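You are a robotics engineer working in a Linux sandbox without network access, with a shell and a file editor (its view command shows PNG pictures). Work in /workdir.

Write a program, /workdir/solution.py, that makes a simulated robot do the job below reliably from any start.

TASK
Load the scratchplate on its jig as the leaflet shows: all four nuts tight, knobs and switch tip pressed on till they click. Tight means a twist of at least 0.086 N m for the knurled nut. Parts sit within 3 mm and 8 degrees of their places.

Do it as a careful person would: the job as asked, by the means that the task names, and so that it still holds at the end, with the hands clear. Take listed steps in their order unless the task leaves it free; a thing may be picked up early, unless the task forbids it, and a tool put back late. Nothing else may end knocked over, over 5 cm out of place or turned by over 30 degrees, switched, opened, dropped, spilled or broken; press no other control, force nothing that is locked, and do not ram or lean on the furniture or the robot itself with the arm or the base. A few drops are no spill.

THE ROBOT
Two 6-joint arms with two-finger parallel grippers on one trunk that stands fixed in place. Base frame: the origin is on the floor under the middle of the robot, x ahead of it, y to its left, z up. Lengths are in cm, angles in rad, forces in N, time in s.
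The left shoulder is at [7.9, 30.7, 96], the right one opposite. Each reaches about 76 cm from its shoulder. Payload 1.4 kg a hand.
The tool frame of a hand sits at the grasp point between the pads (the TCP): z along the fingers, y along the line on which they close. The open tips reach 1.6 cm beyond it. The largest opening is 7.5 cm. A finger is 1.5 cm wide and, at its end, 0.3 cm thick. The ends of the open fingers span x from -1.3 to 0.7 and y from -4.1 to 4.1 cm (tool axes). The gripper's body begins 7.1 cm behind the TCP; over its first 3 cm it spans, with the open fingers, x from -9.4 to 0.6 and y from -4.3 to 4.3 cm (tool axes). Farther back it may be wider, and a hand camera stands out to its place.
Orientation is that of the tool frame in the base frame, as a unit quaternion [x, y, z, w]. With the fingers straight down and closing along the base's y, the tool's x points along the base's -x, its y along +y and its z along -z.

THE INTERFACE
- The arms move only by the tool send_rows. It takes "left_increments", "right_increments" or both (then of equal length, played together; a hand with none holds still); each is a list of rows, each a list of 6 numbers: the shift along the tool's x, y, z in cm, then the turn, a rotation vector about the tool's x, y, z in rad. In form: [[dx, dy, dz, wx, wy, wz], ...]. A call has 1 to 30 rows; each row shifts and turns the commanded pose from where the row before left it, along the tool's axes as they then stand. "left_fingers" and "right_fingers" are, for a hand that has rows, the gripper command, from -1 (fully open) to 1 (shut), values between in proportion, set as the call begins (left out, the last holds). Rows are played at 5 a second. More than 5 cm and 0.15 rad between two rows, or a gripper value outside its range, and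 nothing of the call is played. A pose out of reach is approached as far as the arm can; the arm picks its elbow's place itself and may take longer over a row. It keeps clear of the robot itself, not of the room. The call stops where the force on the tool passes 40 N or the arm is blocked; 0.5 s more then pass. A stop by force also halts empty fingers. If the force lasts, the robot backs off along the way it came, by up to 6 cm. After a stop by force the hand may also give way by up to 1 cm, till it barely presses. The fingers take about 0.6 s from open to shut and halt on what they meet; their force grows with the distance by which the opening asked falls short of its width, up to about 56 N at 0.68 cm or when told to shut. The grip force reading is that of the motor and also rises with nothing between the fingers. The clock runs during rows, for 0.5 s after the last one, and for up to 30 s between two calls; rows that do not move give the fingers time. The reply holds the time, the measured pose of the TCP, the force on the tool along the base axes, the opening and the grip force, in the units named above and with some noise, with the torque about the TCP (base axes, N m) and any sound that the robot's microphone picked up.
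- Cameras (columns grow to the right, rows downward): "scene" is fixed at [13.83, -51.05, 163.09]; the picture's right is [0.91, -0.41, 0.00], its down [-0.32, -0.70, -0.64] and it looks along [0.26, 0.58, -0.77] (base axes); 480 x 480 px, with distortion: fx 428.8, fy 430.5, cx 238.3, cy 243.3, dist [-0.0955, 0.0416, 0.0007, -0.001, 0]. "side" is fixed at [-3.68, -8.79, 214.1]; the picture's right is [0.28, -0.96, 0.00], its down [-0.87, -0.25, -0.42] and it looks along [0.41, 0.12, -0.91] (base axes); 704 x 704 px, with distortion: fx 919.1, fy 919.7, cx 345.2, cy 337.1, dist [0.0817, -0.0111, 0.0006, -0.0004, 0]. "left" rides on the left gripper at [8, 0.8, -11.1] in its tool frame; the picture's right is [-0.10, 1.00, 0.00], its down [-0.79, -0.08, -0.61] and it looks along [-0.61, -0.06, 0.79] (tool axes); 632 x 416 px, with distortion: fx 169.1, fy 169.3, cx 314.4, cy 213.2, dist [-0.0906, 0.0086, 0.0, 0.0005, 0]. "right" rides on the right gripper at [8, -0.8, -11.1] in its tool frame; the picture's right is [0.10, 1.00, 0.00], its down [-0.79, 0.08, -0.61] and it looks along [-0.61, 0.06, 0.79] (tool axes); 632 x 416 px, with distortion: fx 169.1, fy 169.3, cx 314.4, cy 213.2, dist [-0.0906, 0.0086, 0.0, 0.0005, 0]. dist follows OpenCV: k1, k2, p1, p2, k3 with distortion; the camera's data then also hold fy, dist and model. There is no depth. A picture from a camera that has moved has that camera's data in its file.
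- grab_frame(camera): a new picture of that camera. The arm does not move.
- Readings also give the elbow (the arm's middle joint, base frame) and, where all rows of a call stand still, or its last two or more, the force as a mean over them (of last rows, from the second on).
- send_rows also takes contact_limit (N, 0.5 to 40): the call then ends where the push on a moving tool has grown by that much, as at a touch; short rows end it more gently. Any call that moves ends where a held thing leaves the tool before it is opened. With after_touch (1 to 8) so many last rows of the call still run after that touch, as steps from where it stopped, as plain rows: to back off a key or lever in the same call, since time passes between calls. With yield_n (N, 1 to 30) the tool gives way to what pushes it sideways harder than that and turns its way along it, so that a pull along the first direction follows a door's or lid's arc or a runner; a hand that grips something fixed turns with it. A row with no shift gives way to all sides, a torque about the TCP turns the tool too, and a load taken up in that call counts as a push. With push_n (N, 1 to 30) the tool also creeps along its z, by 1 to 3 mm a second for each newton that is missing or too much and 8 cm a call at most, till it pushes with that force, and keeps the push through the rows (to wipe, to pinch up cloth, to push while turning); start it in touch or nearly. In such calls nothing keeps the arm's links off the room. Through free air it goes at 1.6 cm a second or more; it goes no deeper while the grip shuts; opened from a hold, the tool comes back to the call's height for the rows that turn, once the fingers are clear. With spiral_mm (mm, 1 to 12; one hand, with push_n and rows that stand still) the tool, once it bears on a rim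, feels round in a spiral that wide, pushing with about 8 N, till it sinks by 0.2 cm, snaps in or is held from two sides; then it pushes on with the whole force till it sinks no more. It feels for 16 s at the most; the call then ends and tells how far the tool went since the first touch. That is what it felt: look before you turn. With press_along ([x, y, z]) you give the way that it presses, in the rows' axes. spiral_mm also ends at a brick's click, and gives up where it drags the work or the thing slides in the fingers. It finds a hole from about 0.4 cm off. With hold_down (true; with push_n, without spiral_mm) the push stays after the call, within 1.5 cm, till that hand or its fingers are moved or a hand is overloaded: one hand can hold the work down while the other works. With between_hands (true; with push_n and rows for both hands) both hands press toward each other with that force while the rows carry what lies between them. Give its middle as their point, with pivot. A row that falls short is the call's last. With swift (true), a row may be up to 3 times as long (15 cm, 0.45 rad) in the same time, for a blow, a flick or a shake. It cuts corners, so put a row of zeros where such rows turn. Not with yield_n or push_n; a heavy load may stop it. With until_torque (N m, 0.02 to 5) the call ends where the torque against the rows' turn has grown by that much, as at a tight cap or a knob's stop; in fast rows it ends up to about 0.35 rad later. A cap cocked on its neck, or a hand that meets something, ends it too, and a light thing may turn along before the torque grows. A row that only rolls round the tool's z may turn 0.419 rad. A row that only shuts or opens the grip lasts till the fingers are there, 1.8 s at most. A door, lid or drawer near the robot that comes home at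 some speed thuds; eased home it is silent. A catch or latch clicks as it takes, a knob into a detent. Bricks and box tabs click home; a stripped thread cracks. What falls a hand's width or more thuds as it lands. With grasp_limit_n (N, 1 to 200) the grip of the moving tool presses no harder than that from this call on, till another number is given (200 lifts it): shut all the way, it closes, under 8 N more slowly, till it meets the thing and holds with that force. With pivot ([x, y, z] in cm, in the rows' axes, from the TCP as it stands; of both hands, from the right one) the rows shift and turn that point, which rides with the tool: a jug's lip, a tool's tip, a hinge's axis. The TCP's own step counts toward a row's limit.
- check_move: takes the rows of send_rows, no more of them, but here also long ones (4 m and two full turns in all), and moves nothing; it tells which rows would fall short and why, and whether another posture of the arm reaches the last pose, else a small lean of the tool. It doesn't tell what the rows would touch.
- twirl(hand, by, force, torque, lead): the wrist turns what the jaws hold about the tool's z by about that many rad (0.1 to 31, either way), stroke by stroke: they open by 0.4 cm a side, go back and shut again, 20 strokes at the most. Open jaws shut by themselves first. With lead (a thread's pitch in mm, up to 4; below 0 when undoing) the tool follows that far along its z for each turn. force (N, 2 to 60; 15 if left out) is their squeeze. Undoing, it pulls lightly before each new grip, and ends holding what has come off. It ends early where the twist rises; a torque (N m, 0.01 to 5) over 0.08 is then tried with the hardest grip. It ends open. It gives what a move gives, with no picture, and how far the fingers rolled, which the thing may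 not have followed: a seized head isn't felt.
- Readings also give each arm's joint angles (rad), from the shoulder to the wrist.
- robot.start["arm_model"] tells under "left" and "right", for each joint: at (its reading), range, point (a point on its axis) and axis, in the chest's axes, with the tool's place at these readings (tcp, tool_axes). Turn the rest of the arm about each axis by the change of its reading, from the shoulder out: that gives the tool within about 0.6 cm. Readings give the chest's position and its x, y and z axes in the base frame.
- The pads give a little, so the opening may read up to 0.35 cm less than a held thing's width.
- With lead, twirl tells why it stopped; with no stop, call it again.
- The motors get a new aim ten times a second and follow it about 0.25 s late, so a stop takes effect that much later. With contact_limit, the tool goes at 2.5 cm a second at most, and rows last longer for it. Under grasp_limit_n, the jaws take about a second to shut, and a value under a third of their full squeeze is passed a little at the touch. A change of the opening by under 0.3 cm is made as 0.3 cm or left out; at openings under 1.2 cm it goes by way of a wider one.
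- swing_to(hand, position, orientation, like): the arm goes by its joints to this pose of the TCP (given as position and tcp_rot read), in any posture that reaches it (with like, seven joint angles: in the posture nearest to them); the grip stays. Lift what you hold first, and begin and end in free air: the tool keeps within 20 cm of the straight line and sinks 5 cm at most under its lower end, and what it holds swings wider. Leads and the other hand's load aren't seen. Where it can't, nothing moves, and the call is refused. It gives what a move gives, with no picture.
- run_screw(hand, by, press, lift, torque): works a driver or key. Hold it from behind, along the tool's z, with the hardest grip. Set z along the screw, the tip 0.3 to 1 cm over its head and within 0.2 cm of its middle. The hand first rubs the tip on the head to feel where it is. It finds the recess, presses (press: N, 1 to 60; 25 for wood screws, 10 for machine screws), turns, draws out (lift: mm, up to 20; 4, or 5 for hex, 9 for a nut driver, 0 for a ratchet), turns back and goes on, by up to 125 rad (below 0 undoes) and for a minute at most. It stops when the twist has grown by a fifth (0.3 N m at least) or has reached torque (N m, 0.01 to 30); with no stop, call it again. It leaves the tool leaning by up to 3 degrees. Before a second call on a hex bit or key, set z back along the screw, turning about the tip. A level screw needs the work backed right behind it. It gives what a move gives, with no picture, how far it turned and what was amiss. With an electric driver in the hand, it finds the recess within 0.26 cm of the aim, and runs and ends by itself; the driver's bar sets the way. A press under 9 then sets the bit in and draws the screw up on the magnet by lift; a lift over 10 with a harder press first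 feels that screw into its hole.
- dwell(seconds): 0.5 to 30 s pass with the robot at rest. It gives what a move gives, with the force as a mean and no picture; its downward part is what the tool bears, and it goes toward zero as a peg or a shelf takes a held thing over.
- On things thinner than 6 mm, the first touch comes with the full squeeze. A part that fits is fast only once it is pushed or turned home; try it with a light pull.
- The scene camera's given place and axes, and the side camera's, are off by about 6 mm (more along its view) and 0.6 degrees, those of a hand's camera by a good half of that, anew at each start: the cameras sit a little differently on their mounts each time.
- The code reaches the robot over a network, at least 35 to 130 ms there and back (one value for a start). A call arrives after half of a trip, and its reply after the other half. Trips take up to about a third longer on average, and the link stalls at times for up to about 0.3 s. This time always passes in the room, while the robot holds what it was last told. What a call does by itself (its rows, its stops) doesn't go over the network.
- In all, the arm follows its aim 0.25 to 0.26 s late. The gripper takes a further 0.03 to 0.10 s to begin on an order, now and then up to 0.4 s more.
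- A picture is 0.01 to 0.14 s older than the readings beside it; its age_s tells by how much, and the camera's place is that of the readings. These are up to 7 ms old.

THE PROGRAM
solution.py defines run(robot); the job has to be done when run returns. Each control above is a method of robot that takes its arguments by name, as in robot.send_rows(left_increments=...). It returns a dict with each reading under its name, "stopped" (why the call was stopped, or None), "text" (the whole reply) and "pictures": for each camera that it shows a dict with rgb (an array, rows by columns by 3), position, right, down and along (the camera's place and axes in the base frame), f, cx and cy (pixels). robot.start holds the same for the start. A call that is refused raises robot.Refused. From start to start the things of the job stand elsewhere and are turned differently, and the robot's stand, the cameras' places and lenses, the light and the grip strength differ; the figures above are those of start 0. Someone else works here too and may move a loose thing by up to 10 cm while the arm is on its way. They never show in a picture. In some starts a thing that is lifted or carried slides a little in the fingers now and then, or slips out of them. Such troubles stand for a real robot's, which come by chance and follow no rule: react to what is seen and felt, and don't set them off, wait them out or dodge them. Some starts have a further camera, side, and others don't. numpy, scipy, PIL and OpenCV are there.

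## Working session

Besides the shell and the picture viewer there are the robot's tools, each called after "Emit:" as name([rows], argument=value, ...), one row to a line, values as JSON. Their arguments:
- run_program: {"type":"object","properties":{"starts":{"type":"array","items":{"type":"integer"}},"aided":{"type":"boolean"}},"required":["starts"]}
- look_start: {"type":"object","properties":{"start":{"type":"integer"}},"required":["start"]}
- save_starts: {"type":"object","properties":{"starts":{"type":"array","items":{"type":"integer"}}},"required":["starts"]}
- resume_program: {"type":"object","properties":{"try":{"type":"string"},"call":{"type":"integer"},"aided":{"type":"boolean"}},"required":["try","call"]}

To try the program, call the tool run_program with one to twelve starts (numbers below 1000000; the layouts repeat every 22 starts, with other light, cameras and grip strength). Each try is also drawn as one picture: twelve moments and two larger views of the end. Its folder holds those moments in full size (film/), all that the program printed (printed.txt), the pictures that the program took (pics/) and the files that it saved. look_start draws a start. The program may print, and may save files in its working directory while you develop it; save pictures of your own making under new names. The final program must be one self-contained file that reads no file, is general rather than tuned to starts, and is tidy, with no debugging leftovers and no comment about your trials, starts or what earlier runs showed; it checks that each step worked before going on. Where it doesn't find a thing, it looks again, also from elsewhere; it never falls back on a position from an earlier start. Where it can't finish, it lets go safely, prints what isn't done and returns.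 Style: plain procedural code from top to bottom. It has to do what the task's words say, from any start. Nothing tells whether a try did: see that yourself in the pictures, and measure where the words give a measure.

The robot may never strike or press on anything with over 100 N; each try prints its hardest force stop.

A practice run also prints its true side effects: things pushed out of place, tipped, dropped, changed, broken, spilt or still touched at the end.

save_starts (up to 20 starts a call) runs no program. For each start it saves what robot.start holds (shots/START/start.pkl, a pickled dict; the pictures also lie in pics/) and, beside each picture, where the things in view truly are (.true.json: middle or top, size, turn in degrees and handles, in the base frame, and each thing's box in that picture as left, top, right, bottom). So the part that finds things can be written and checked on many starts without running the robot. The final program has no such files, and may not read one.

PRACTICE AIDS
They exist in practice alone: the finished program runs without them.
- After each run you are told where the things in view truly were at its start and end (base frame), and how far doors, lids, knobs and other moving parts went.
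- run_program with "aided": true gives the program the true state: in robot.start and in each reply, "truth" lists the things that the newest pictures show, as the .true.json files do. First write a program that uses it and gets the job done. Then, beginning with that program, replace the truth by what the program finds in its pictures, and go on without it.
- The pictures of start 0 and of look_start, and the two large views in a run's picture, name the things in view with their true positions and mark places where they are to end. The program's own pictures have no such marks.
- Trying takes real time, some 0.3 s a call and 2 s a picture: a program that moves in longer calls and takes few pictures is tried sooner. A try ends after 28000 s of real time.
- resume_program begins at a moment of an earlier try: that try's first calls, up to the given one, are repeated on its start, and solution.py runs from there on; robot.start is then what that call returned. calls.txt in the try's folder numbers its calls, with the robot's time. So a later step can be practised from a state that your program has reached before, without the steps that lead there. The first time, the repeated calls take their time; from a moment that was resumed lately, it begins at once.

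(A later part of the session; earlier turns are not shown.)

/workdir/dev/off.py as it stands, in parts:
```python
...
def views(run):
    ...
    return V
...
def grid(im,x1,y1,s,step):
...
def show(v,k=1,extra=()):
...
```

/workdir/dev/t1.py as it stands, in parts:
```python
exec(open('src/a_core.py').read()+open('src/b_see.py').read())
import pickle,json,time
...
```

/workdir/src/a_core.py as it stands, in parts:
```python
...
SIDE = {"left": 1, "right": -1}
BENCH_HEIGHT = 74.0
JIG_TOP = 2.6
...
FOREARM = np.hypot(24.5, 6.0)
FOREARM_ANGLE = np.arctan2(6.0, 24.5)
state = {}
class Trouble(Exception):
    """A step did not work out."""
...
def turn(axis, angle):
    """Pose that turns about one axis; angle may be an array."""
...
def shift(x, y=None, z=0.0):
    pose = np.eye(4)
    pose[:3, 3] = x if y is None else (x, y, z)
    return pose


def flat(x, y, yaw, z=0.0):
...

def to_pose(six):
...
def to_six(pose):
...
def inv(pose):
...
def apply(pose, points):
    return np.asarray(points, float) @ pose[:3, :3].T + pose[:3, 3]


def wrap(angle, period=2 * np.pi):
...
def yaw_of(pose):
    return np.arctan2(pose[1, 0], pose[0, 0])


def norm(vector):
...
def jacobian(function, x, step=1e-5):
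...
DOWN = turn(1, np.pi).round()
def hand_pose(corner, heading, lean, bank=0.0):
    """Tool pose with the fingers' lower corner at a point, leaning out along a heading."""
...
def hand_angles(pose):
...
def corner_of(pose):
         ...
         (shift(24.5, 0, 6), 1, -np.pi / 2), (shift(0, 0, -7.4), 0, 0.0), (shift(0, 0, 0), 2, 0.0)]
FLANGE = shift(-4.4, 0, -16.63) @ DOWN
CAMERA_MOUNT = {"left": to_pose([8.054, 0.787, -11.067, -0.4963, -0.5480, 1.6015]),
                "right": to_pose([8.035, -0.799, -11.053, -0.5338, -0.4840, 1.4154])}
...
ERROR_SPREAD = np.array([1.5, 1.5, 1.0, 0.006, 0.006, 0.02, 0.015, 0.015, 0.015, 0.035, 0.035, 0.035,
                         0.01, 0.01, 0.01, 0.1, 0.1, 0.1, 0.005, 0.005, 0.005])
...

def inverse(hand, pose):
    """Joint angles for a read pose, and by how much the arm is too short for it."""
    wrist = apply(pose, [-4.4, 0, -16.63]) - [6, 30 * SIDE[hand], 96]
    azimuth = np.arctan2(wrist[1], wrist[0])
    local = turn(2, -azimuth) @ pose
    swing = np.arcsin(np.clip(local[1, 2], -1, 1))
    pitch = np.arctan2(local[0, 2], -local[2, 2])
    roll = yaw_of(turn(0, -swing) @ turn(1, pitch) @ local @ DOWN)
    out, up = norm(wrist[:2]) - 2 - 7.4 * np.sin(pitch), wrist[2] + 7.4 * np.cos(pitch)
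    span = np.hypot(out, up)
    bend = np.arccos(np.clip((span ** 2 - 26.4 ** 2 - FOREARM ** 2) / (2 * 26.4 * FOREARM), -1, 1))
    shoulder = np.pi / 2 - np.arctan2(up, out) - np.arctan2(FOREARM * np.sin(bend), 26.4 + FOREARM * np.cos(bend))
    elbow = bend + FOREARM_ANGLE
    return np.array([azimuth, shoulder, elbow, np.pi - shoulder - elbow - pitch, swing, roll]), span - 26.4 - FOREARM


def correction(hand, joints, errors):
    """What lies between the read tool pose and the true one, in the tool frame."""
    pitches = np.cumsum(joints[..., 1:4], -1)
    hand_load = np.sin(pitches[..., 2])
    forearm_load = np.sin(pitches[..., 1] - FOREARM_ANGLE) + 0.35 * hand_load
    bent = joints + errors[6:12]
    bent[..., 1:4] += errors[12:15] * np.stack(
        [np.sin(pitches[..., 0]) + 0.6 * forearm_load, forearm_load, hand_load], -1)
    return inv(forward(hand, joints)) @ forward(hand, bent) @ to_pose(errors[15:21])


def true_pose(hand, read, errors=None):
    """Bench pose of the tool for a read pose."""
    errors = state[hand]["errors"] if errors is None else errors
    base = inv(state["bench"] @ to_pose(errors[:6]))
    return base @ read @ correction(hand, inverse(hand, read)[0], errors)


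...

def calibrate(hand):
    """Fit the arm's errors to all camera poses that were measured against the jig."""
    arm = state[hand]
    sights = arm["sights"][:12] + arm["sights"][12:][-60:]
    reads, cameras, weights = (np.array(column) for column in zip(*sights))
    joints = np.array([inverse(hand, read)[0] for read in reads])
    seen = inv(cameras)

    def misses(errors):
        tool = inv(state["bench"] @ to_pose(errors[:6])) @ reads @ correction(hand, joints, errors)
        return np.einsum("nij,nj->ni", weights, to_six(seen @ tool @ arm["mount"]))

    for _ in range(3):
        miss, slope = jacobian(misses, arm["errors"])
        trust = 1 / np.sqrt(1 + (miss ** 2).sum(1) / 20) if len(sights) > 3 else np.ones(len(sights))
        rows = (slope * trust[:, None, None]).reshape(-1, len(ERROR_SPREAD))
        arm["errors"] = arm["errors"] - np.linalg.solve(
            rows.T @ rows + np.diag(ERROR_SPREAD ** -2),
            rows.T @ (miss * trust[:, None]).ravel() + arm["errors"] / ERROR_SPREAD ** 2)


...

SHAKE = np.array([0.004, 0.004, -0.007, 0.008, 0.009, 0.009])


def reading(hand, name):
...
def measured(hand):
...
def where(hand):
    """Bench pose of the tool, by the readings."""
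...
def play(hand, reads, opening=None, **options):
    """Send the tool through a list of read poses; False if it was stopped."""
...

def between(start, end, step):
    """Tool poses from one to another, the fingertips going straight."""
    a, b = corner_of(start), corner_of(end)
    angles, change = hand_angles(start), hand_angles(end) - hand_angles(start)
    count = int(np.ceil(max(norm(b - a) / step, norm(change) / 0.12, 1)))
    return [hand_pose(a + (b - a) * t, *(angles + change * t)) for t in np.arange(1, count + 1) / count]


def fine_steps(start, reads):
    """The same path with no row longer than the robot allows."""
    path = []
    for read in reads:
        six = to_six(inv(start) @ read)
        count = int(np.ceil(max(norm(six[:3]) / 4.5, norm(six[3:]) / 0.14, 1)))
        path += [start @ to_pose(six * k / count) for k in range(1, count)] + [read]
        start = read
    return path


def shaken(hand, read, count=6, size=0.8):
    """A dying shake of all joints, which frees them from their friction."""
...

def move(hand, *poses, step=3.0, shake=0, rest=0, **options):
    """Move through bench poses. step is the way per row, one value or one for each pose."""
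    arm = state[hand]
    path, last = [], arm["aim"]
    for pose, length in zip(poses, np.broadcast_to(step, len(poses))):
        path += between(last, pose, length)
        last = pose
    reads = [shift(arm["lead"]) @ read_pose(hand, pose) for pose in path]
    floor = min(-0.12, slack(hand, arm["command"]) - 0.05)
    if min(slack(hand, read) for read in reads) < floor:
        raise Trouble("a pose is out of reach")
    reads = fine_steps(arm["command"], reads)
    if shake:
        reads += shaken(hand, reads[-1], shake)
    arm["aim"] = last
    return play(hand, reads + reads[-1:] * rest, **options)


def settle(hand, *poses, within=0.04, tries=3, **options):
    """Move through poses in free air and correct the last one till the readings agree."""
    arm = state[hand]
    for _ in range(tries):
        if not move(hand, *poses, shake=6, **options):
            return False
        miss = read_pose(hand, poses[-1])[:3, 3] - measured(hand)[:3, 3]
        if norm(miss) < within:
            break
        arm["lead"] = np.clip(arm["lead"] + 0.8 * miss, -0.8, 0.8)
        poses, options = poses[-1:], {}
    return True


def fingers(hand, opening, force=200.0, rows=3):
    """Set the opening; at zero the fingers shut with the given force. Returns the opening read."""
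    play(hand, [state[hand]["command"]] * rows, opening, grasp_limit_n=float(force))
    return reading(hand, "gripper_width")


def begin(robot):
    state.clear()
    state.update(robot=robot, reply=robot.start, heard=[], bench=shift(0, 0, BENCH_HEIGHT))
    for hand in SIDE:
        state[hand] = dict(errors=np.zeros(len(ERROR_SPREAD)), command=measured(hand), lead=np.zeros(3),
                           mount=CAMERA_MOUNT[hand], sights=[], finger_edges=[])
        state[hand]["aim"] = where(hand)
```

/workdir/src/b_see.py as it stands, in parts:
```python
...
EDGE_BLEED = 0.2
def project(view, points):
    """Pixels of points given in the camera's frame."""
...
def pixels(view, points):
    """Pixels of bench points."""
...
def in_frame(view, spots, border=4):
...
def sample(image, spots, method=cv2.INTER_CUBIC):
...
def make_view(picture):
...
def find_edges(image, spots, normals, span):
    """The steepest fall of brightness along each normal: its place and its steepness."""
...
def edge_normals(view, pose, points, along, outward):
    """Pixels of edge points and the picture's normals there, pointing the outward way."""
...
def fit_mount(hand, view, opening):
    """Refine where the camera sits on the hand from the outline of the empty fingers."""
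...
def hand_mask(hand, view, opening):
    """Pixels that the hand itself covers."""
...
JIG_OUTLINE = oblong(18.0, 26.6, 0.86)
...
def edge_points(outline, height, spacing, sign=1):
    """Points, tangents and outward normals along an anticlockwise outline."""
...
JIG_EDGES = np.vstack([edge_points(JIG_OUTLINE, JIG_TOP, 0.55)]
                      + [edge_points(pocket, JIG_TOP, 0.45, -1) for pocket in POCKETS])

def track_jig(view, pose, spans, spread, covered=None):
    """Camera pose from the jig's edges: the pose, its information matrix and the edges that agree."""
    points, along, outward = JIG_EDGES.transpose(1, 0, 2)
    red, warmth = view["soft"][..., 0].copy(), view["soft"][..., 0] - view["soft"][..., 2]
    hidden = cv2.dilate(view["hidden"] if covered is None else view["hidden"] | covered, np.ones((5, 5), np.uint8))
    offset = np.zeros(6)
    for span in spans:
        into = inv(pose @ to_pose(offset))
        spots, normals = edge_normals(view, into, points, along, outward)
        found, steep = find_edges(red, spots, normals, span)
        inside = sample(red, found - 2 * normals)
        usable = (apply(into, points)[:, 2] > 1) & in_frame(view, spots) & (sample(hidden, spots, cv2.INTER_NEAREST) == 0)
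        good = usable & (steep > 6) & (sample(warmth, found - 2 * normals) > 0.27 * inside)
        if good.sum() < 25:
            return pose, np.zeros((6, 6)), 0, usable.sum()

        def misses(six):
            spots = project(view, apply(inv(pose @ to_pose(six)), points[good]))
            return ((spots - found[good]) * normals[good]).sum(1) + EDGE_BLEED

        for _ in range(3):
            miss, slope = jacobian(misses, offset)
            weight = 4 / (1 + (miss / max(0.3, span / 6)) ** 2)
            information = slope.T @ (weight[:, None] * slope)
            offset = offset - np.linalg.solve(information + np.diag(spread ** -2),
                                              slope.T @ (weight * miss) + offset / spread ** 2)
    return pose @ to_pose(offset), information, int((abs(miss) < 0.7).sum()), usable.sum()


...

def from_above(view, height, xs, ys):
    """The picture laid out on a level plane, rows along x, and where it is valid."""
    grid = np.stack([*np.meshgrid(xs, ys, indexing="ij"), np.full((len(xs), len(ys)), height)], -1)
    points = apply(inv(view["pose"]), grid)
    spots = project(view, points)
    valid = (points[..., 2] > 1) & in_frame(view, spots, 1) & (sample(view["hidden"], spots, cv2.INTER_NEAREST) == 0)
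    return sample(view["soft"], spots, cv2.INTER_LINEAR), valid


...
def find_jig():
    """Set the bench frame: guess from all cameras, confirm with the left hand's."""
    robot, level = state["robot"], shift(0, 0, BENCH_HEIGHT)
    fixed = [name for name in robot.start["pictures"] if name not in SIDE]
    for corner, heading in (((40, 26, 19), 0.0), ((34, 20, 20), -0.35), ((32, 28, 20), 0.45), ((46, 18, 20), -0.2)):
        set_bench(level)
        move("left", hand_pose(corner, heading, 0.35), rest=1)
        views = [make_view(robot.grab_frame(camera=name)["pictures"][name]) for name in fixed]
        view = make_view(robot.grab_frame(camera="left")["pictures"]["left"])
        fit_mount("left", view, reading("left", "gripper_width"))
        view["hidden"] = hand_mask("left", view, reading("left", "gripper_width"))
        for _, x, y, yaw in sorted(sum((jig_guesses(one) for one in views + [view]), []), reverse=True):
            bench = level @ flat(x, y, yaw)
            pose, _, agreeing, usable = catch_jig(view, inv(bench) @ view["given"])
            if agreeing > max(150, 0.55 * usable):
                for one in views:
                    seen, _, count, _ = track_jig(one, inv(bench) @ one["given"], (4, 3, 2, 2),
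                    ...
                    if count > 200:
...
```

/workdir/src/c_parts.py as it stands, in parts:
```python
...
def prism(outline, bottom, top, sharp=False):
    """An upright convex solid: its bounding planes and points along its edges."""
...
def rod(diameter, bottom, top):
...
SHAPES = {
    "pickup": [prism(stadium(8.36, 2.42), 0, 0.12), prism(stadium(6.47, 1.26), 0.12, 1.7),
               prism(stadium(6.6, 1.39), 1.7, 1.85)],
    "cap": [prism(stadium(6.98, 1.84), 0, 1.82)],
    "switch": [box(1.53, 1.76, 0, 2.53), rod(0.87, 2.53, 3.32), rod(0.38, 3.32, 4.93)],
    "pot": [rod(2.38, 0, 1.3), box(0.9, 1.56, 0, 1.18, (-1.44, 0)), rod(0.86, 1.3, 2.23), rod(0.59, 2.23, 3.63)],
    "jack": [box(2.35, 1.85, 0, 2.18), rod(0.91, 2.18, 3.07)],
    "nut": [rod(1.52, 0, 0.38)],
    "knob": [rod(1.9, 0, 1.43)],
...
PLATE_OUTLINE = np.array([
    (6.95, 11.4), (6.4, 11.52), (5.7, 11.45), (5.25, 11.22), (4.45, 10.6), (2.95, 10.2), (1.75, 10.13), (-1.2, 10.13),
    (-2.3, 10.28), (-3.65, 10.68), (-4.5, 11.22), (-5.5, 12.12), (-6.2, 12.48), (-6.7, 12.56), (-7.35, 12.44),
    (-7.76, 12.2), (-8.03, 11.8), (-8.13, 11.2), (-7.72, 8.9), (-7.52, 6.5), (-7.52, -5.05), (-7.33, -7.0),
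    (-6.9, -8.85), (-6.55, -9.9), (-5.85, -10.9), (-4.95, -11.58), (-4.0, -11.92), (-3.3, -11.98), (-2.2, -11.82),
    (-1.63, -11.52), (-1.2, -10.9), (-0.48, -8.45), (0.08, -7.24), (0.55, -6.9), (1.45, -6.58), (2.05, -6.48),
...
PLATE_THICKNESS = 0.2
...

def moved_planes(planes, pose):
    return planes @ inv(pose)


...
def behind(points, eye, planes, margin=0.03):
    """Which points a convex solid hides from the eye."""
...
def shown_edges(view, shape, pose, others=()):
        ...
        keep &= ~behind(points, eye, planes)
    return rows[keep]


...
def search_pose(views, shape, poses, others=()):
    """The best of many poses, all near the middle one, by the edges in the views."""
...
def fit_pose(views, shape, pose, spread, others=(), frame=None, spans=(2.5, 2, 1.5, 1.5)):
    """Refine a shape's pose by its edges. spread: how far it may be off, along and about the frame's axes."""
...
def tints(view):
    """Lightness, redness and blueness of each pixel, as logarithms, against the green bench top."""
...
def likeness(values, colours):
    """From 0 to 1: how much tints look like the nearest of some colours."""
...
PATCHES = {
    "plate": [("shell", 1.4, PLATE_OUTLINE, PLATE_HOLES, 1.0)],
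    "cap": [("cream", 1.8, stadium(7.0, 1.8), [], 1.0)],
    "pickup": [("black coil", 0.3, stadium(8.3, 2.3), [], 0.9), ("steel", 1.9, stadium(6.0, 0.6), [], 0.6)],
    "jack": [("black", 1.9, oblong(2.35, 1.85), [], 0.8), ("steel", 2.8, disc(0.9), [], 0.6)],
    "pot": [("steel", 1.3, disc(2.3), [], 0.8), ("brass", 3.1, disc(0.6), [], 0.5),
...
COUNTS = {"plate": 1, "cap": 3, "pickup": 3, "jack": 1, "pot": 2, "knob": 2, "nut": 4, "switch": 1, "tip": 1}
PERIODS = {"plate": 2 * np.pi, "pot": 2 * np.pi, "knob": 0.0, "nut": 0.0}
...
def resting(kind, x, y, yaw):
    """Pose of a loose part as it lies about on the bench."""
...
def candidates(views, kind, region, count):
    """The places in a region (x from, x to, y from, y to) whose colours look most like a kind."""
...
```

```bash
cd /workdir; python3 - <<'EOF'
s=open('src/a_core.py').read()
def rep(a,b):
    global s
    assert a in s,a
    s=s.replace(a,b)
rep('''    pose = np.eye(4)
    pose[:3, 3] = x if y is None else (x, y, z)
    return pose
''','''    """Pose that shifts by three numbers, by a vector or by an array of vectors."""
    way = np.asarray(x, float) if y is None else np.stack(np.broadcast_arrays(x, y, z), -1)
    pose = np.zeros(way.shape[:-1] + (4, 4)) + np.eye(4)
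    pose[..., :3, 3] = way
    return pose
''')
rep('''    return np.asarray(points, float) @ pose[:3, :3].T + pose[:3, 3]
''','''    """Points moved by a pose, or one point moved by an array of poses."""
    if pose.ndim > 2:
        return pose[..., :3, :3] @ np.asarray(points, float) + pose[..., :3, 3]
    return np.asarray(points, float) @ pose[:3, :3].T + pose[:3, 3]
''')
rep("np.arctan2(pose[1, 0], pose[0, 0])","np.arctan2(pose[..., 1, 0], pose[..., 0, 0])")
a=s.index('def inverse(');b=s.index('def correction(')
s=s[:a]+'''def inverse(hand, pose):
    """Joint angles for read poses, and by how much the arm is too short for them."""
    x, y, z = np.moveaxis(apply(pose, WRIST) - [6, 30 * SIDE[hand], 96], -1, 0)
    azimuth = np.arctan2(y, x)
    local = turn(2, -azimuth) @ pose
    swing = np.arcsin(np.clip(local[..., 1, 2], -1, 1))
    pitch = np.arctan2(local[..., 0, 2], -local[..., 2, 2])
    roll = yaw_of(turn(0, -swing) @ turn(1, pitch) @ local @ DOWN)
    out, up = np.hypot(x, y) - 2 - 7.4 * np.sin(pitch), z + 7.4 * np.cos(pitch)
    span = np.hypot(out, up)
    bend = np.arccos(np.clip((span ** 2 - 26.4 ** 2 - FOREARM ** 2) / (2 * 26.4 * FOREARM), -1, 1))
    shoulder = np.pi / 2 - np.arctan2(up, out) - np.arctan2(FOREARM * np.sin(bend), 26.4 + FOREARM * np.cos(bend))
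    elbow = bend + FOREARM_ANGLE
    return np.stack([azimuth, shoulder, elbow, np.pi - shoulder - elbow - pitch, swing, roll], -1), span - 26.4 - FOREARM


'''+s[b:]
rep("FLANGE = shift(-4.4, 0, -16.63) @ DOWN","WRIST = np.array([-4.4, 0, -16.63])\nFLANGE = shift(WRIST) @ DOWN")
a=s.index('def true_pose(');b=s.index('def calibrate(')
s=s[:a]+'''def true_pose(hand, read):
    """Bench pose of the tool for a read pose."""
    arm = state[hand]
    base = inv(state["bench"] @ to_pose(arm["errors"][:6]))
    return base @ read @ correction(hand, inverse(hand, read)[0], arm["errors"]) @ arm["drift"]


def read_pose(hand, pose):
    """The pose that the arm has to read for the tool to be at a bench pose."""
    arm = state[hand]
    wanted = read = state["bench"] @ to_pose(arm["errors"][:6]) @ pose @ inv(arm["drift"])
    for _ in range(3):
        read = wanted @ inv(correction(hand, inverse(hand, read)[0], arm["errors"]))
    return read


def slack(hand, read):
    """Room left to the nearest limit of the arm, in rad; below zero is out of reach."""
    joints, short = inverse(hand, read)
    _, shoulder, elbow, pitch, swing, roll = np.moveaxis(joints, -1, 0)
    return np.min([elbow - 0.52 - 0.05 * np.maximum(short, 0), 2.85 - elbow, shoulder + 0.7, 1.50 - abs(pitch),
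                   1.45 - abs(swing), 2.03 - abs(roll)], 0)


def reach(hand, pose):
    return slack(hand, read_pose(hand, pose))


'''+s[b:]
a=s.index('def between(');b=s.index('def fine_steps(')
s=s[:a]+'''def between(start, end, step):
    """Tool poses from one to another, the fingertips going straight."""
    a, b = corner_of(start), corner_of(end)
    angles, change = hand_angles(start), wrap(hand_angles(end) - hand_angles(start))
    count = int(np.ceil(max(norm(b - a) / step, norm(change) / 0.12, 1)))
    shares = np.arange(1, count + 1)[:, None] / count
    return list(hand_pose(a + (b - a) * shares, *(angles + change * shares).T))


'''+s[b:]
a=s.index('def move(');b=s.index('def fingers(')
s=s[:a]+'''def move(hand, *poses, step=3.0, shake=0, rest=0, **options):
    """Move through bench poses. step is the way per row, one value or one for each pose."""
    arm = state[hand]
    path, last = [], arm["aim"]
    for pose, length in zip(poses, np.broadcast_to(step, len(poses))):
        path += between(last, pose, length)
        last = pose
    reads = read_pose(hand, np.array(path))
    if slack(hand, reads).min() < min(-0.12, slack(hand, arm["command"]) - 0.05):
        raise Trouble("a pose is out of reach")
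    reads = fine_steps(arm["command"], shift(arm["lead"][:3]) @ reads @ to_pose([0, 0, 0, *arm["lead"][3:]]))
    arm["hurried"] = not shake and rest < 3 and norm(corner_of(last) - corner_of(arm["aim"])) > 1
    if shake:
        reads += shaken(hand, reads[-1], shake)
    arm["aim"] = last
    return play(hand, reads + reads[-1:] * rest, **options)


def lag(hand):
    """By how much the tool falls short of its aim: a shift in base axes and a turn in its own."""
    wanted, got = read_pose(hand, state[hand]["aim"]), measured(hand)
    return np.concatenate([wanted[:3, 3] - got[:3, 3], to_six(inv(got) @ wanted)[3:]])


def settle(hand, *poses, within=0.04, tries=3, **options):
    """Move through poses in free air and correct the last one till the readings agree."""
    arm = state[hand]
    for _ in range(tries):
        if not move(hand, *poses, shake=6, **options):
            return False
        miss = lag(hand)
        if norm(miss[:3]) < within and norm(miss[3:]) < within / 6:
            break
        arm["lead"] = np.clip(arm["lead"] + 0.7 * miss, -LEAD_LIMIT, LEAD_LIMIT)
        poses, options = poses[-1:], {}
    return True


'''+s[b:]
rep("SHAKE = np.array([0.004, 0.004, -0.007, 0.008, 0.009, 0.009])","SHAKE = np.array([0.004, 0.004, -0.007, 0.008, 0.009, 0.009])\nLEAD_LIMIT = np.array([0.8, 0.8, 0.8, 0.04, 0.04, 0.04])")
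a=s.index('def begin(')
s=s[:a]+'''def begin(robot):
    state.clear()
    state.update(robot=robot, reply=robot.start, heard=[], bench=shift(0, 0, BENCH_HEIGHT), parts=[], wall=np.inf)
    for hand in SIDE:
        state[hand] = dict(errors=np.zeros(len(ERROR_SPREAD)), drift=np.eye(4), command=measured(hand), lead=np.zeros(6),
                           mount=CAMERA_MOUNT[hand], sights=[], finger_edges=[], hurried=False, held=None, parked=False)
        state[hand]["aim"] = where(hand)
'''
open('src/a_core.py','w').write(s)

s=open('src/b_see.py').read()
a=s.index('def track_jig(');b=s.index('def from_above(')
s=s[:a]+'''def track_jig(view, pose, spans, spread, edges=JIG_EDGES):
    """Camera pose from the jig's edges: the pose, its information matrix, the edges that agree and that show."""
    points, along, outward = edges.transpose(1, 0, 2)
    red, warmth = view["soft"][..., 0].copy(), view["soft"][..., 0] - view["soft"][..., 2]
    hidden = cv2.dilate(view["hidden"], np.ones((5, 5), np.uint8))
    offset = np.zeros(6)
    for span in spans:
        into = inv(pose @ to_pose(offset))
        spots, normals = edge_normals(view, into, points, along, outward)
        found, steep = find_edges(red, spots, normals, span)
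        inside = sample(red, found - 2 * normals)
        usable = (apply(into, points)[:, 2] > 1) & in_frame(view, spots) & (sample(hidden, spots, cv2.INTER_NEAREST) == 0)
        good = usable & (steep > 6) & (sample(warmth, found - 2 * normals) > 0.27 * inside)
        if good.sum() < 25:
            return pose, np.zeros((6, 6)), 0, int(usable.sum())

        def misses(six):
            spots = project(view, apply(inv(pose @ to_pose(six)), points[good]))
            return ((spots - found[good]) * normals[good]).sum(1) + EDGE_BLEED

        for _ in range(3):
            miss, slope = jacobian(misses, offset)
            weight = 4 / (1 + (miss / max(0.3, span / 6)) ** 2)
            information = slope.T @ (weight[:, None] * slope)
            offset = offset - np.linalg.solve(information + np.diag(spread ** -2),
                                              slope.T @ (weight * miss) + offset / spread ** 2)
    return pose @ to_pose(offset), information, int((abs(miss) < 0.7).sum()), int(usable.sum())


def catch_jig(view, pose, edges=JIG_EDGES):
    """Like track_jig, but from a camera pose that may be several degrees off."""
    points, _, outward = edges.transpose(1, 0, 2)
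    soft = cv2.GaussianBlur(view["soft"], (0, 0), 1.4)
    woodiness = np.clip(soft[..., 0] - soft[..., 2], 0, None) * soft[..., 0]
    sides = np.stack([apply(inv(pose), points + k * outward) for k in (-0.5, 0.5)])
    scores = []
    for a in np.linspace(-0.16, 0.16, 19):
        for b in np.linspace(-0.16, 0.16, 19):
            for c in (-0.08, 0.0, 0.08):
                values = sample(woodiness, project(view, apply(to_pose([0, 0, 0, a, b, c]), sides)), cv2.INTER_LINEAR)
                scores.append(((values[0] - values[1]).sum(), (a, b, c)))
    spread = np.array([3, 3, 3, 0.2, 0.2, 0.2])
    fits = [track_jig(view, pose @ inv(to_pose([0, 0, 0, *angles])), (12, 8, 6, 4, 3, 2, 2), spread, edges)
            for _, angles in sorted(scores, reverse=True)[:4]]
    return max(fits, key=lambda fit: fit[2])


def look(hand, steady=True):
    """A picture of a hand's camera, with its bench pose and that of the tool. steady: the hand touches nothing."""
    arm = state[hand]
    if arm["hurried"]:
        state["reply"], arm["hurried"] = state["robot"].dwell(seconds=0.5), False
    view = make_view(state["robot"].grab_frame(camera=hand)["pictures"][hand])
    view["hand"], view["opening"] = hand, reading(hand, "gripper_width")
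    if arm["held"] is None and view["opening"] > 4.5 and len(arm["finger_edges"]) < 10:
        fit_mount(hand, view, view["opening"])
    view["mount"], view["hidden"] = arm["mount"], hand_mask(hand, view, view["opening"])
    view["read"] = view["given"] @ inv(CAMERA_MOUNT[hand])
    view["read"][:3, 3] = reading(hand, "position")
    view["pose"] = true_pose(hand, view["read"]) @ arm["mount"]
    locate(view, steady)
    return view


def locate(view, steady):
    """Correct a view's pose by the jig, where that shows, and teach the arm from it."""
    hand, arm = view["hand"], state[view["hand"]]
    carry(hand, view["pose"] @ inv(arm["mount"]))
    shown = np.ones(len(JIG_EDGES), bool)
    for planes in solids(state["parts"]):
        shown &= ~behind(JIG_EDGES[:, 0], view["pose"][:3, 3], planes, -0.15)
    if len(arm["sights"]) < 3:
        pose, information, agreeing, usable = catch_jig(view, view["pose"], JIG_EDGES[shown])
    else:
        spread = np.array([0.15, 0.15, 0.15, 0.006, 0.006, 0.006]) * (1 if len(arm["sights"]) > 7 else 4)
        pose, information, agreeing, usable = track_jig(view, view["pose"], (5, 3, 2, 2), spread, JIG_EDGES[shown])
    view["fixed"], view["agree"] = agreeing > max(40 if arm["sights"] else 90, 0.65 * usable), (agreeing, usable)
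    if view["fixed"]:
        view["pose"] = pose
        if steady:
            cover = inv(information + np.eye(6)) + np.diag(np.array([0.05, 0.05, 0.05, 0.0015, 0.0015, 0.0015]) ** 2)
            arm["sights"].append((view["read"], pose, np.linalg.cholesky(inv(cover)).T))
            calibrate(hand)
        arm["drift"] = arm["drift"] @ inv(true_pose(hand, view["read"])) @ pose @ inv(arm["mount"])
    view["tool"] = view["pose"] @ inv(arm["mount"])
    carry(hand, view["tool"])


'''+s[b:]
rep('''move("left", hand_pose(corner, heading, 0.35), rest=1)''','''move("left", hand_pose(corner, heading, 0.35), rest=3)''')
open('src/b_see.py','w').write(s)

s=open('src/c_parts.py').read()
rep('''"nut": [rod(1.52, 0, 0.38)],''','''"nut": [rod(1.52, 0, 0.38), rod(0.98, 0.37, 0.38)],''')
rep('''    return rows[keep]
''','''    return rows[keep]
''')
s+='''

def corners(solid):
    return np.vstack([np.c_[solid["outline"], np.full(len(solid["outline"]), z)] for z in (solid["bottom"], solid["top"])])


def bodies(kind):
    return PLATE_BODIES if kind == "plate" else SHAPES[kind]


def solids(parts, but=None):
    """The parts' convex solids as planes in the bench frame."""
    return [moved_planes(solid["planes"], part["pose"]) for part in parts if part is not but
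            for solid in bodies(part["kind"])]


def carry(hand, tool):
    """Move the held part along with the tool."""
    part = state[hand]["held"]
    if part:
        part["pose"] = tool @ part["grip"]


def nearest_views(views, pose, count):
    """The views that show a place best."""
    def worth(view):
        point = apply(inv(view["pose"]), pose[:3, 3] + [0, 0, 1])
        spot = project(view, point)[None]
        clear = point[2] > 1 and in_frame(view, spot, 10)[0] and not sample(view["hidden"], spot, cv2.INTER_NEAREST)[0]
        return clear * view["pose"][2, 3] / norm(point) ** 3
    return [view for view in sorted(views, key=worth, reverse=True)[:count] if worth(view) > 0]


def nudges(pose, reach_by, count, yaws=(0.0,)):
    """Poses on a level grid round one, turned about the upright; the given one is in the middle."""
    steps = np.linspace(-reach_by, reach_by, count)
    x, y, yaw = (grid.ravel() for grid in np.meshgrid(steps, steps, yaws, indexing="ij"))
    return flat(pose[0, 3] + x, pose[1, 3] + y, yaw) @ shift(-pose[0, 3], -pose[1, 3]) @ pose


def colour_match(views, kind, pose):
    """From 0 to 1: how well the views show a kind's colours at a pose."""
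    base = pose @ inv(resting(kind, 0, 0, 0))
    matches, weights = [], []
    for colours, height, outline, holes, weight in PATCHES[kind]:
        middle = outline.mean(0)
        inner = middle + (edge_points(outline, height, 0.4)[:, 0, :2] - middle) * (0.85 if holes else 0.6)
        points = apply(base, np.c_[inner, np.full(len(inner), height)])
        values = []
        for view in views:
            spots = pixels(view, points)
            clear = in_frame(view, spots) & (sample(view["hidden"], spots, cv2.INTER_NEAREST) == 0)
            values += list(likeness(sample(tints(view), spots, cv2.INTER_LINEAR), colours)[clear])
        matches.append(np.mean(values) if values else 0.0)
        weights.append(weight)
    return float(np.average(matches, weights=weights))


LEVEL = np.array([0.2, 0.2, 0.04, 0.0, 0.0, 0.06])


def pin_down(views, kind, pose, reach_by=0.4, others=(), any_yaw=False):
    """Best pose of a resting part near a guess, and how well its edges and its colours fit."""
    period = PERIODS.get(kind, np.pi)
    yaws = np.linspace(-0.12, 0.12, 7) * (0.4 if kind == "plate" else 1) if period else (0.0,)
    about = shift(pose[:3, 3])
    fits = []
    for yaw in np.arange(0, period - 0.01, np.pi / 12) if any_yaw and period else (0.0,):
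        guess = about @ turn(2, yaw) @ inv(about) @ pose
        found, edges = search_pose(views, SHAPES[kind], nudges(guess, reach_by, 2 * int(reach_by / 0.1) + 1, yaws), others)
        fits.append((edges + 0.6 * colour_match(views, kind, found), edges, found))
    _, edges, found = max(fits, key=lambda fit: fit[0])
    found, _ = fit_pose(views, SHAPES[kind], found, LEVEL * [1, 1, 1, 1, 1, period > 0], others, shift(found[:3, 3]))
    return found, edges, colour_match(views, kind, found)


def overlap(kind, pose, part):
    """Whether a kind at a pose would stand where another part is."""
    points = apply(inv(part["pose"]) @ pose, [corners(solid).mean(0) for solid in bodies(kind)])
    return any((points @ solid["planes"][:-2, :3].T + solid["planes"][:-2, 3]).max(1).min() < 0.3
               for solid in bodies(part["kind"]))


def identify(views, kind, known, region):
    """The most likely loose part of a kind that is not among the known ones, or None."""
    jig = moved_planes(JIG_BODY["planes"], np.eye(4))
    found = []
    for colour, x, y, yaw in candidates(views, kind, region, 30 if kind == "nut" else COUNTS[kind] + 5):
        pose = resting(kind, x, y, yaw)
        if colour > 0.15 and not any(overlap(kind, pose, part) for part in known + [one for _, one in found]):
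            near = nearest_views(views, pose, 5)
            pose, edges, match = pin_down(near, kind, pose, 0.4, [jig], kind in ("pot", "jack", "switch"))
            found.append((colour + edges + match, dict(kind=kind, pose=pose, placed=False, marks=(colour, edges, match))))
    return sorted(found, key=lambda one: -one[0])
'''
rep('''def moved_planes''','''PLATE_BODIES = [prism(PLATE_OUTLINE[ConvexHull(PLATE_OUTLINE).vertices], 0, PLATE_THICKNESS)]
JIG_BODY = prism(JIG_OUTLINE, 0, JIG_TOP)


def moved_planes''')
rep('''PLATE_BODIES = [prism(PLATE_OUTLINE[ConvexHull(PLATE_OUTLINE).vertices], 0, PLATE_THICKNESS)]''','''PLATE_BODIES = [prism(piece[ConvexHull(piece).vertices], 0, PLATE_THICKNESS)
                for piece in (PLATE_OUTLINE[PLATE_OUTLINE[:, 1] > -7.3], PLATE_OUTLINE[19:33])]''')
open('src/c_parts.py','w').write(s)
EOF
cat > dev/det2.py <<'EOF'
exec(open('/workdir/dev/off.py').read())
import time
I=pickle.load(open('dev/inst.pkl','rb'));O={}
for run in [r for r in I if r.startswith('008')][int(sys.argv[1])::2]:
    V=views(run);t=time.time();line=run[9:];known=[]
    if len(sys.argv)>2: V=[v for v in V if v['hand']=='left'][:8]
    for kind in COUNTS:
        C=identify(V,kind,known,(-27.5,16,-52,20))
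        T=[P for k,P,s in I[run] if k==kind]
        line+=' |'+kind[:3]
        known+=[p for _,p in C[:COUNTS[kind]]]
        for n,(sc,p) in enumerate(C[:COUNTS[kind]+1]):
            ok=[P for P in T if norm(P[:2,3]-p['pose'][:2,3])<0.4]
            if n==COUNTS[kind]: line+=' / %.1f'%sc;continue
            if n==COUNTS[kind]-1: line+=' %.1f'%sc
            if not ok and kind not in('knob','tip'): line+=' BAD(%.0f,%.0f)'%tuple(p['pose'][:2,3])
            if ok and kind not in('knob','nut'):
                e=np.degrees(wrap(yaw_of(ok[0])-yaw_of(p['pose']),PERIODS.get(kind,np.pi)))
                if abs(e)>3: line+=' Y%.0f'%e
    O[run]=known
    print(line,'%.0fs'%(time.time()-t))
if len(sys.argv)==2: pickle.dump(O,open(f'dev/known{sys.argv[1]}.pkl','wb'))
EOF
export OMP_NUM_THREADS=1 OPENBLAS_NUM_THREADS=1; (python3 dev/det2.py 0 > /tmp/a 2>&1 & python3 dev/det2.py 1 > /tmp/b 2>&1; wait; cat /tmp/a /tmp/b); (python3 dev/det2.py 0 L > /tmp/a 2>&1 & python3 dev/det2.py 1 L > /tmp/b 2>&1; wait; cat /tmp/a /tmp/b)
```

```text
23 |pla 2.2 |cap 1.7 |pic 1.6 |jac 2.1 / 1.0 |pot 1.9 / 0.7 |kno 2.4 |nut 1.2 BAD(-8,13) / 1.0 |swi 1.8 / 1.2 |tip 1.8 / 0.8 12s
26 |pla 2.2 |cap 2.4 |pic 1.8 |jac 2.0 / 0.9 |pot 1.8 |kno 1.6 |nut 1.4 / 1.1 |swi 1.8 |tip 2.0 / 0.7 10s
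28 |pla 2.3 |cap 1.5 |pic 1.7 |jac 1.9 Y-4 / 1.1 |pot 1.7 / 0.8 |kno 2.5 |nut 1.2 BAD(-8,13) / 1.0 |swi 1.8 |tip 1.7 / 0.7 14s
31 |pla 2.2 |cap 2.0 |pic 1.6 |jac 1.9 / 1.1 |pot 1.6 / 0.8 |kno 2.4 |nut 1.5 / 1.1 |swi 1.7 / 1.5 |tip 2.3 / 0.9 12s
33 |pla 2.0 |cap 2.1 |pic 1.9 |jac 1.9 / 1.1 |pot 2.0 |kno 2.0 |nut 1.5 / 1.1 |swi 1.7 |tip 1.8 / 0.8 10s
36 |pla 2.3 |cap 2.0 |pic 1.5 |jac 1.7 / 0.9 |pot Y-3 1.7 / 0.9 |kno 1.9 |nut BAD(-25,6) BAD(-25,5) 0.9 BAD(-25,1) / 0.9 |swi 1.9 / 1.1 |tip 2.2 / 0.8 16s
24 |pla 2.0 |cap 1.9 |pic 1.5 |jac 1.6 / 0.9 |pot 1.2 / 0.8 |kno 2.0 |nut 1.2 BAD(-8,13) / 1.1 |swi 1.4 |tip 2.2 / 0.8 13s
27 |pla 2.2 |cap 2.3 |pic 1.8 |jac 1.9 / 1.0 |pot 1.8 / 0.8 |kno 2.1 |nut BAD(-25,-20) 0.9 BAD(-25,-22) / 0.9 |swi 1.7 |tip 1.9 / 0.8 11s
30 |pla 2.2 |cap 2.3 |pic 1.7 |jac 2.0 / 0.9 |pot 1.5 / 0.9 |kno 1.8 |nut BAD(-25,-1) 1.0 BAD(-25,-0) / 1.0 |swi 1.7 |tip 1.8 / 0.8 13s
32 |pla 2.2 |cap 2.1 / 1.2 |pic 1.8 |jac 2.0 / 1.1 |pot 1.6 / 1.0 |kno 2.3 |nut BAD(-25,1) BAD(-25,-0) 1.0 BAD(-25,4) / 1.0 |swi 1.9 / 1.1 |tip 2.2 / 0.8 15s
35 |pla 2.2 |cap 2.1 |pic 1.7 |jac 2.1 / 1.1 |pot 1.6 |kno 2.2 |nut 1.3 BAD(-8,13) / 1.0 |swi 1.8 |tip 1.7 / 0.8 11s
43 |pla 2.3 BAD(0,-32) |cap 2.2 |pic 1.7 |jac 2.1 / 1.0 |pot 1.6 / 0.9 |kno 2.4 |nut BAD(-25,-19) 0.9 BAD(-25,-21) / 0.8 |swi 1.8 Y3 |tip 2.2 / 0.7 14s
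23 |pla 2.1 |cap 1.9 |pic 1.6 |jac 2.0 / 1.0 |pot 1.7 Y-5 / 0.9 |kno 2.3 |nut BAD(-26,19) 1.1 BAD(-26,11) / 1.1 |swi 1.9 / 1.3 |tip 1.0 / 0.7 10s
26 |pla 2.1 |cap 2.4 |pic 1.9 |jac 2.0 |pot 1.8 Y-4 / 1.0 |kno 1.7 |nut 1.4 / 1.3 |swi 1.9 Y-4 |tip 1.7 / 0.9 8s
28 |pla 2.2 |cap 1.4 |pic 1.7 |jac 1.9 Y-4 / 0.9 |pot 1.9 / 1.0 |kno 2.0 |nut BAD(-26,19) 1.1 BAD(-20,-26) / 1.1 |swi 1.9 / 0.5 |tip 1.6 / 0.7 9s
31 |pla 2.2 |cap 1.9 |pic 1.9 |jac 1.8 / 1.0 |pot 1.7 / 0.8 |kno 2.1 |nut BAD(-26,18) BAD(-8,12) 1.0 BAD(-26,8) / 1.0 |swi 1.8 / 1.2 |tip 2.0 / 0.8 10s
33 |pla 1.8 BAD(5,-32) |cap 1.4 |pic 2.0 |jac 1.9 / 1.2 |pot Y6 1.8 / 1.3 |kno 2.0 |nut 1.7 / 1.3 |swi 1.9 Y4 / 1.2 |tip 1.4 / 0.8 8s
36 |pla 2.2 |cap 1.4 |pic 1.8 |jac 2.0 / 1.1 |pot 1.7 / 1.1 |kno 2.1 |nut BAD(-21,-18) BAD(-21,-22) BAD(-8,13) 1.0 BAD(-25,6) / 1.0 |swi 2.0 |tip 1.5 / 0.7 10s
24 |pla 2.1 |cap 2.2 |pic 1.6 |jac 1.9 / 0.9 |pot Y-7 1.8 / 0.9 |kno 1.9 |nut 1.3 BAD(-26,18) / 1.2 |swi 2.0 Y4 / 1.2 |tip 2.2 / 0.9 10s
27 |pla 2.1 |cap 2.2 |pic 1.8 |jac 1.9 / 1.0 |pot 2.0 / 0.8 |kno 1.8 |nut BAD(-21,-18) 1.1 BAD(-20,-26) / 1.1 |swi 1.7 Y-89 |tip 1.7 / 0.8 9s
30 |pla 2.2 |cap 2.3 |pic 1.7 |jac 2.0 / 1.1 |pot Y3 1.6 / 1.0 |kno 2.1 / 1.0 |nut BAD(-21,-18) BAD(-25,18) BAD(-25,7) 1.1 BAD(-25,12) / 1.1 |swi 1.6 |tip 1.8 / 0.7 8s
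32 |pla 2.2 |cap 2.2 |pic 1.8 |jac 1.9 / 1.1 |pot 1.8 / 1.1 |kno 2.3 |nut BAD(-25,19) BAD(-25,17) BAD(-25,1) 1.1 BAD(-25,4) / 1.1 |swi 1.9 |tip 2.0 / 0.8 10s
35 |pla 2.1 BAD(2,-31) |cap 2.0 |pic 1.8 |jac 1.8 Y6 / 1.1 |pot 1.6 |kno 2.0 |nut 1.4 / 1.2 |swi 1.8 |tip 1.7 / 0.9 9s
43 |pla 2.2 BAD(-0,-32) |cap 2.3 |pic 1.8 |jac 2.1 / 1.1 |pot 1.5 / 0.9 |kno 2.5 |nut BAD(-21,-18) BAD(-8,13) 1.1 BAD(-20,-26) / 1.0 |swi 1.9 Y3 |tip 2.1 / 0.8 10s
```

```bash
cd /workdir && ls && ls src dev runs | head -100 && wc -l src/*.py && cat build.sh
```

```text
__pycache__
build.sh
dev
pics
runs
shots
solution.py
src
start0
v
dev:
ba.py
ba0.pkl
ba1.pkl
base.py
col.py
det.py
det2.py
dims.py
dims2.py
e1.py
e2.py
e3.py
e4.py
fing.pkl
fing.py
hooks.py
inst.pkl
inst.py
jigfit.py
k2.py
kin0.py
kinfit.py
known0.pkl
known1.pkl
lib0.py
obs.pkl
obs2.pkl
off.py
reloc.py
t1.py
t2.py

runs:
003_start0
004_start0
004_start13
004_start16
004_start3
005_start0
006_start0
006_start3
007_start0
007_start18
007_start3
008_start23
008_start24
008_start26
008_start27
008_start28
008_start30
008_start31
008_start32
008_start33
008_start35
008_start36
008_start43

src:
a_core.py
b_see.py
c_parts.py
  329 src/a_core.py
  330 src/b_see.py
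  398 src/c_parts.py
 1057 total
#!/bin/bash
cd /workdir; cat src/[a-y]_*.py dev/hooks.py "$@" > solution.py; python3 -m py_compile solution.py
```

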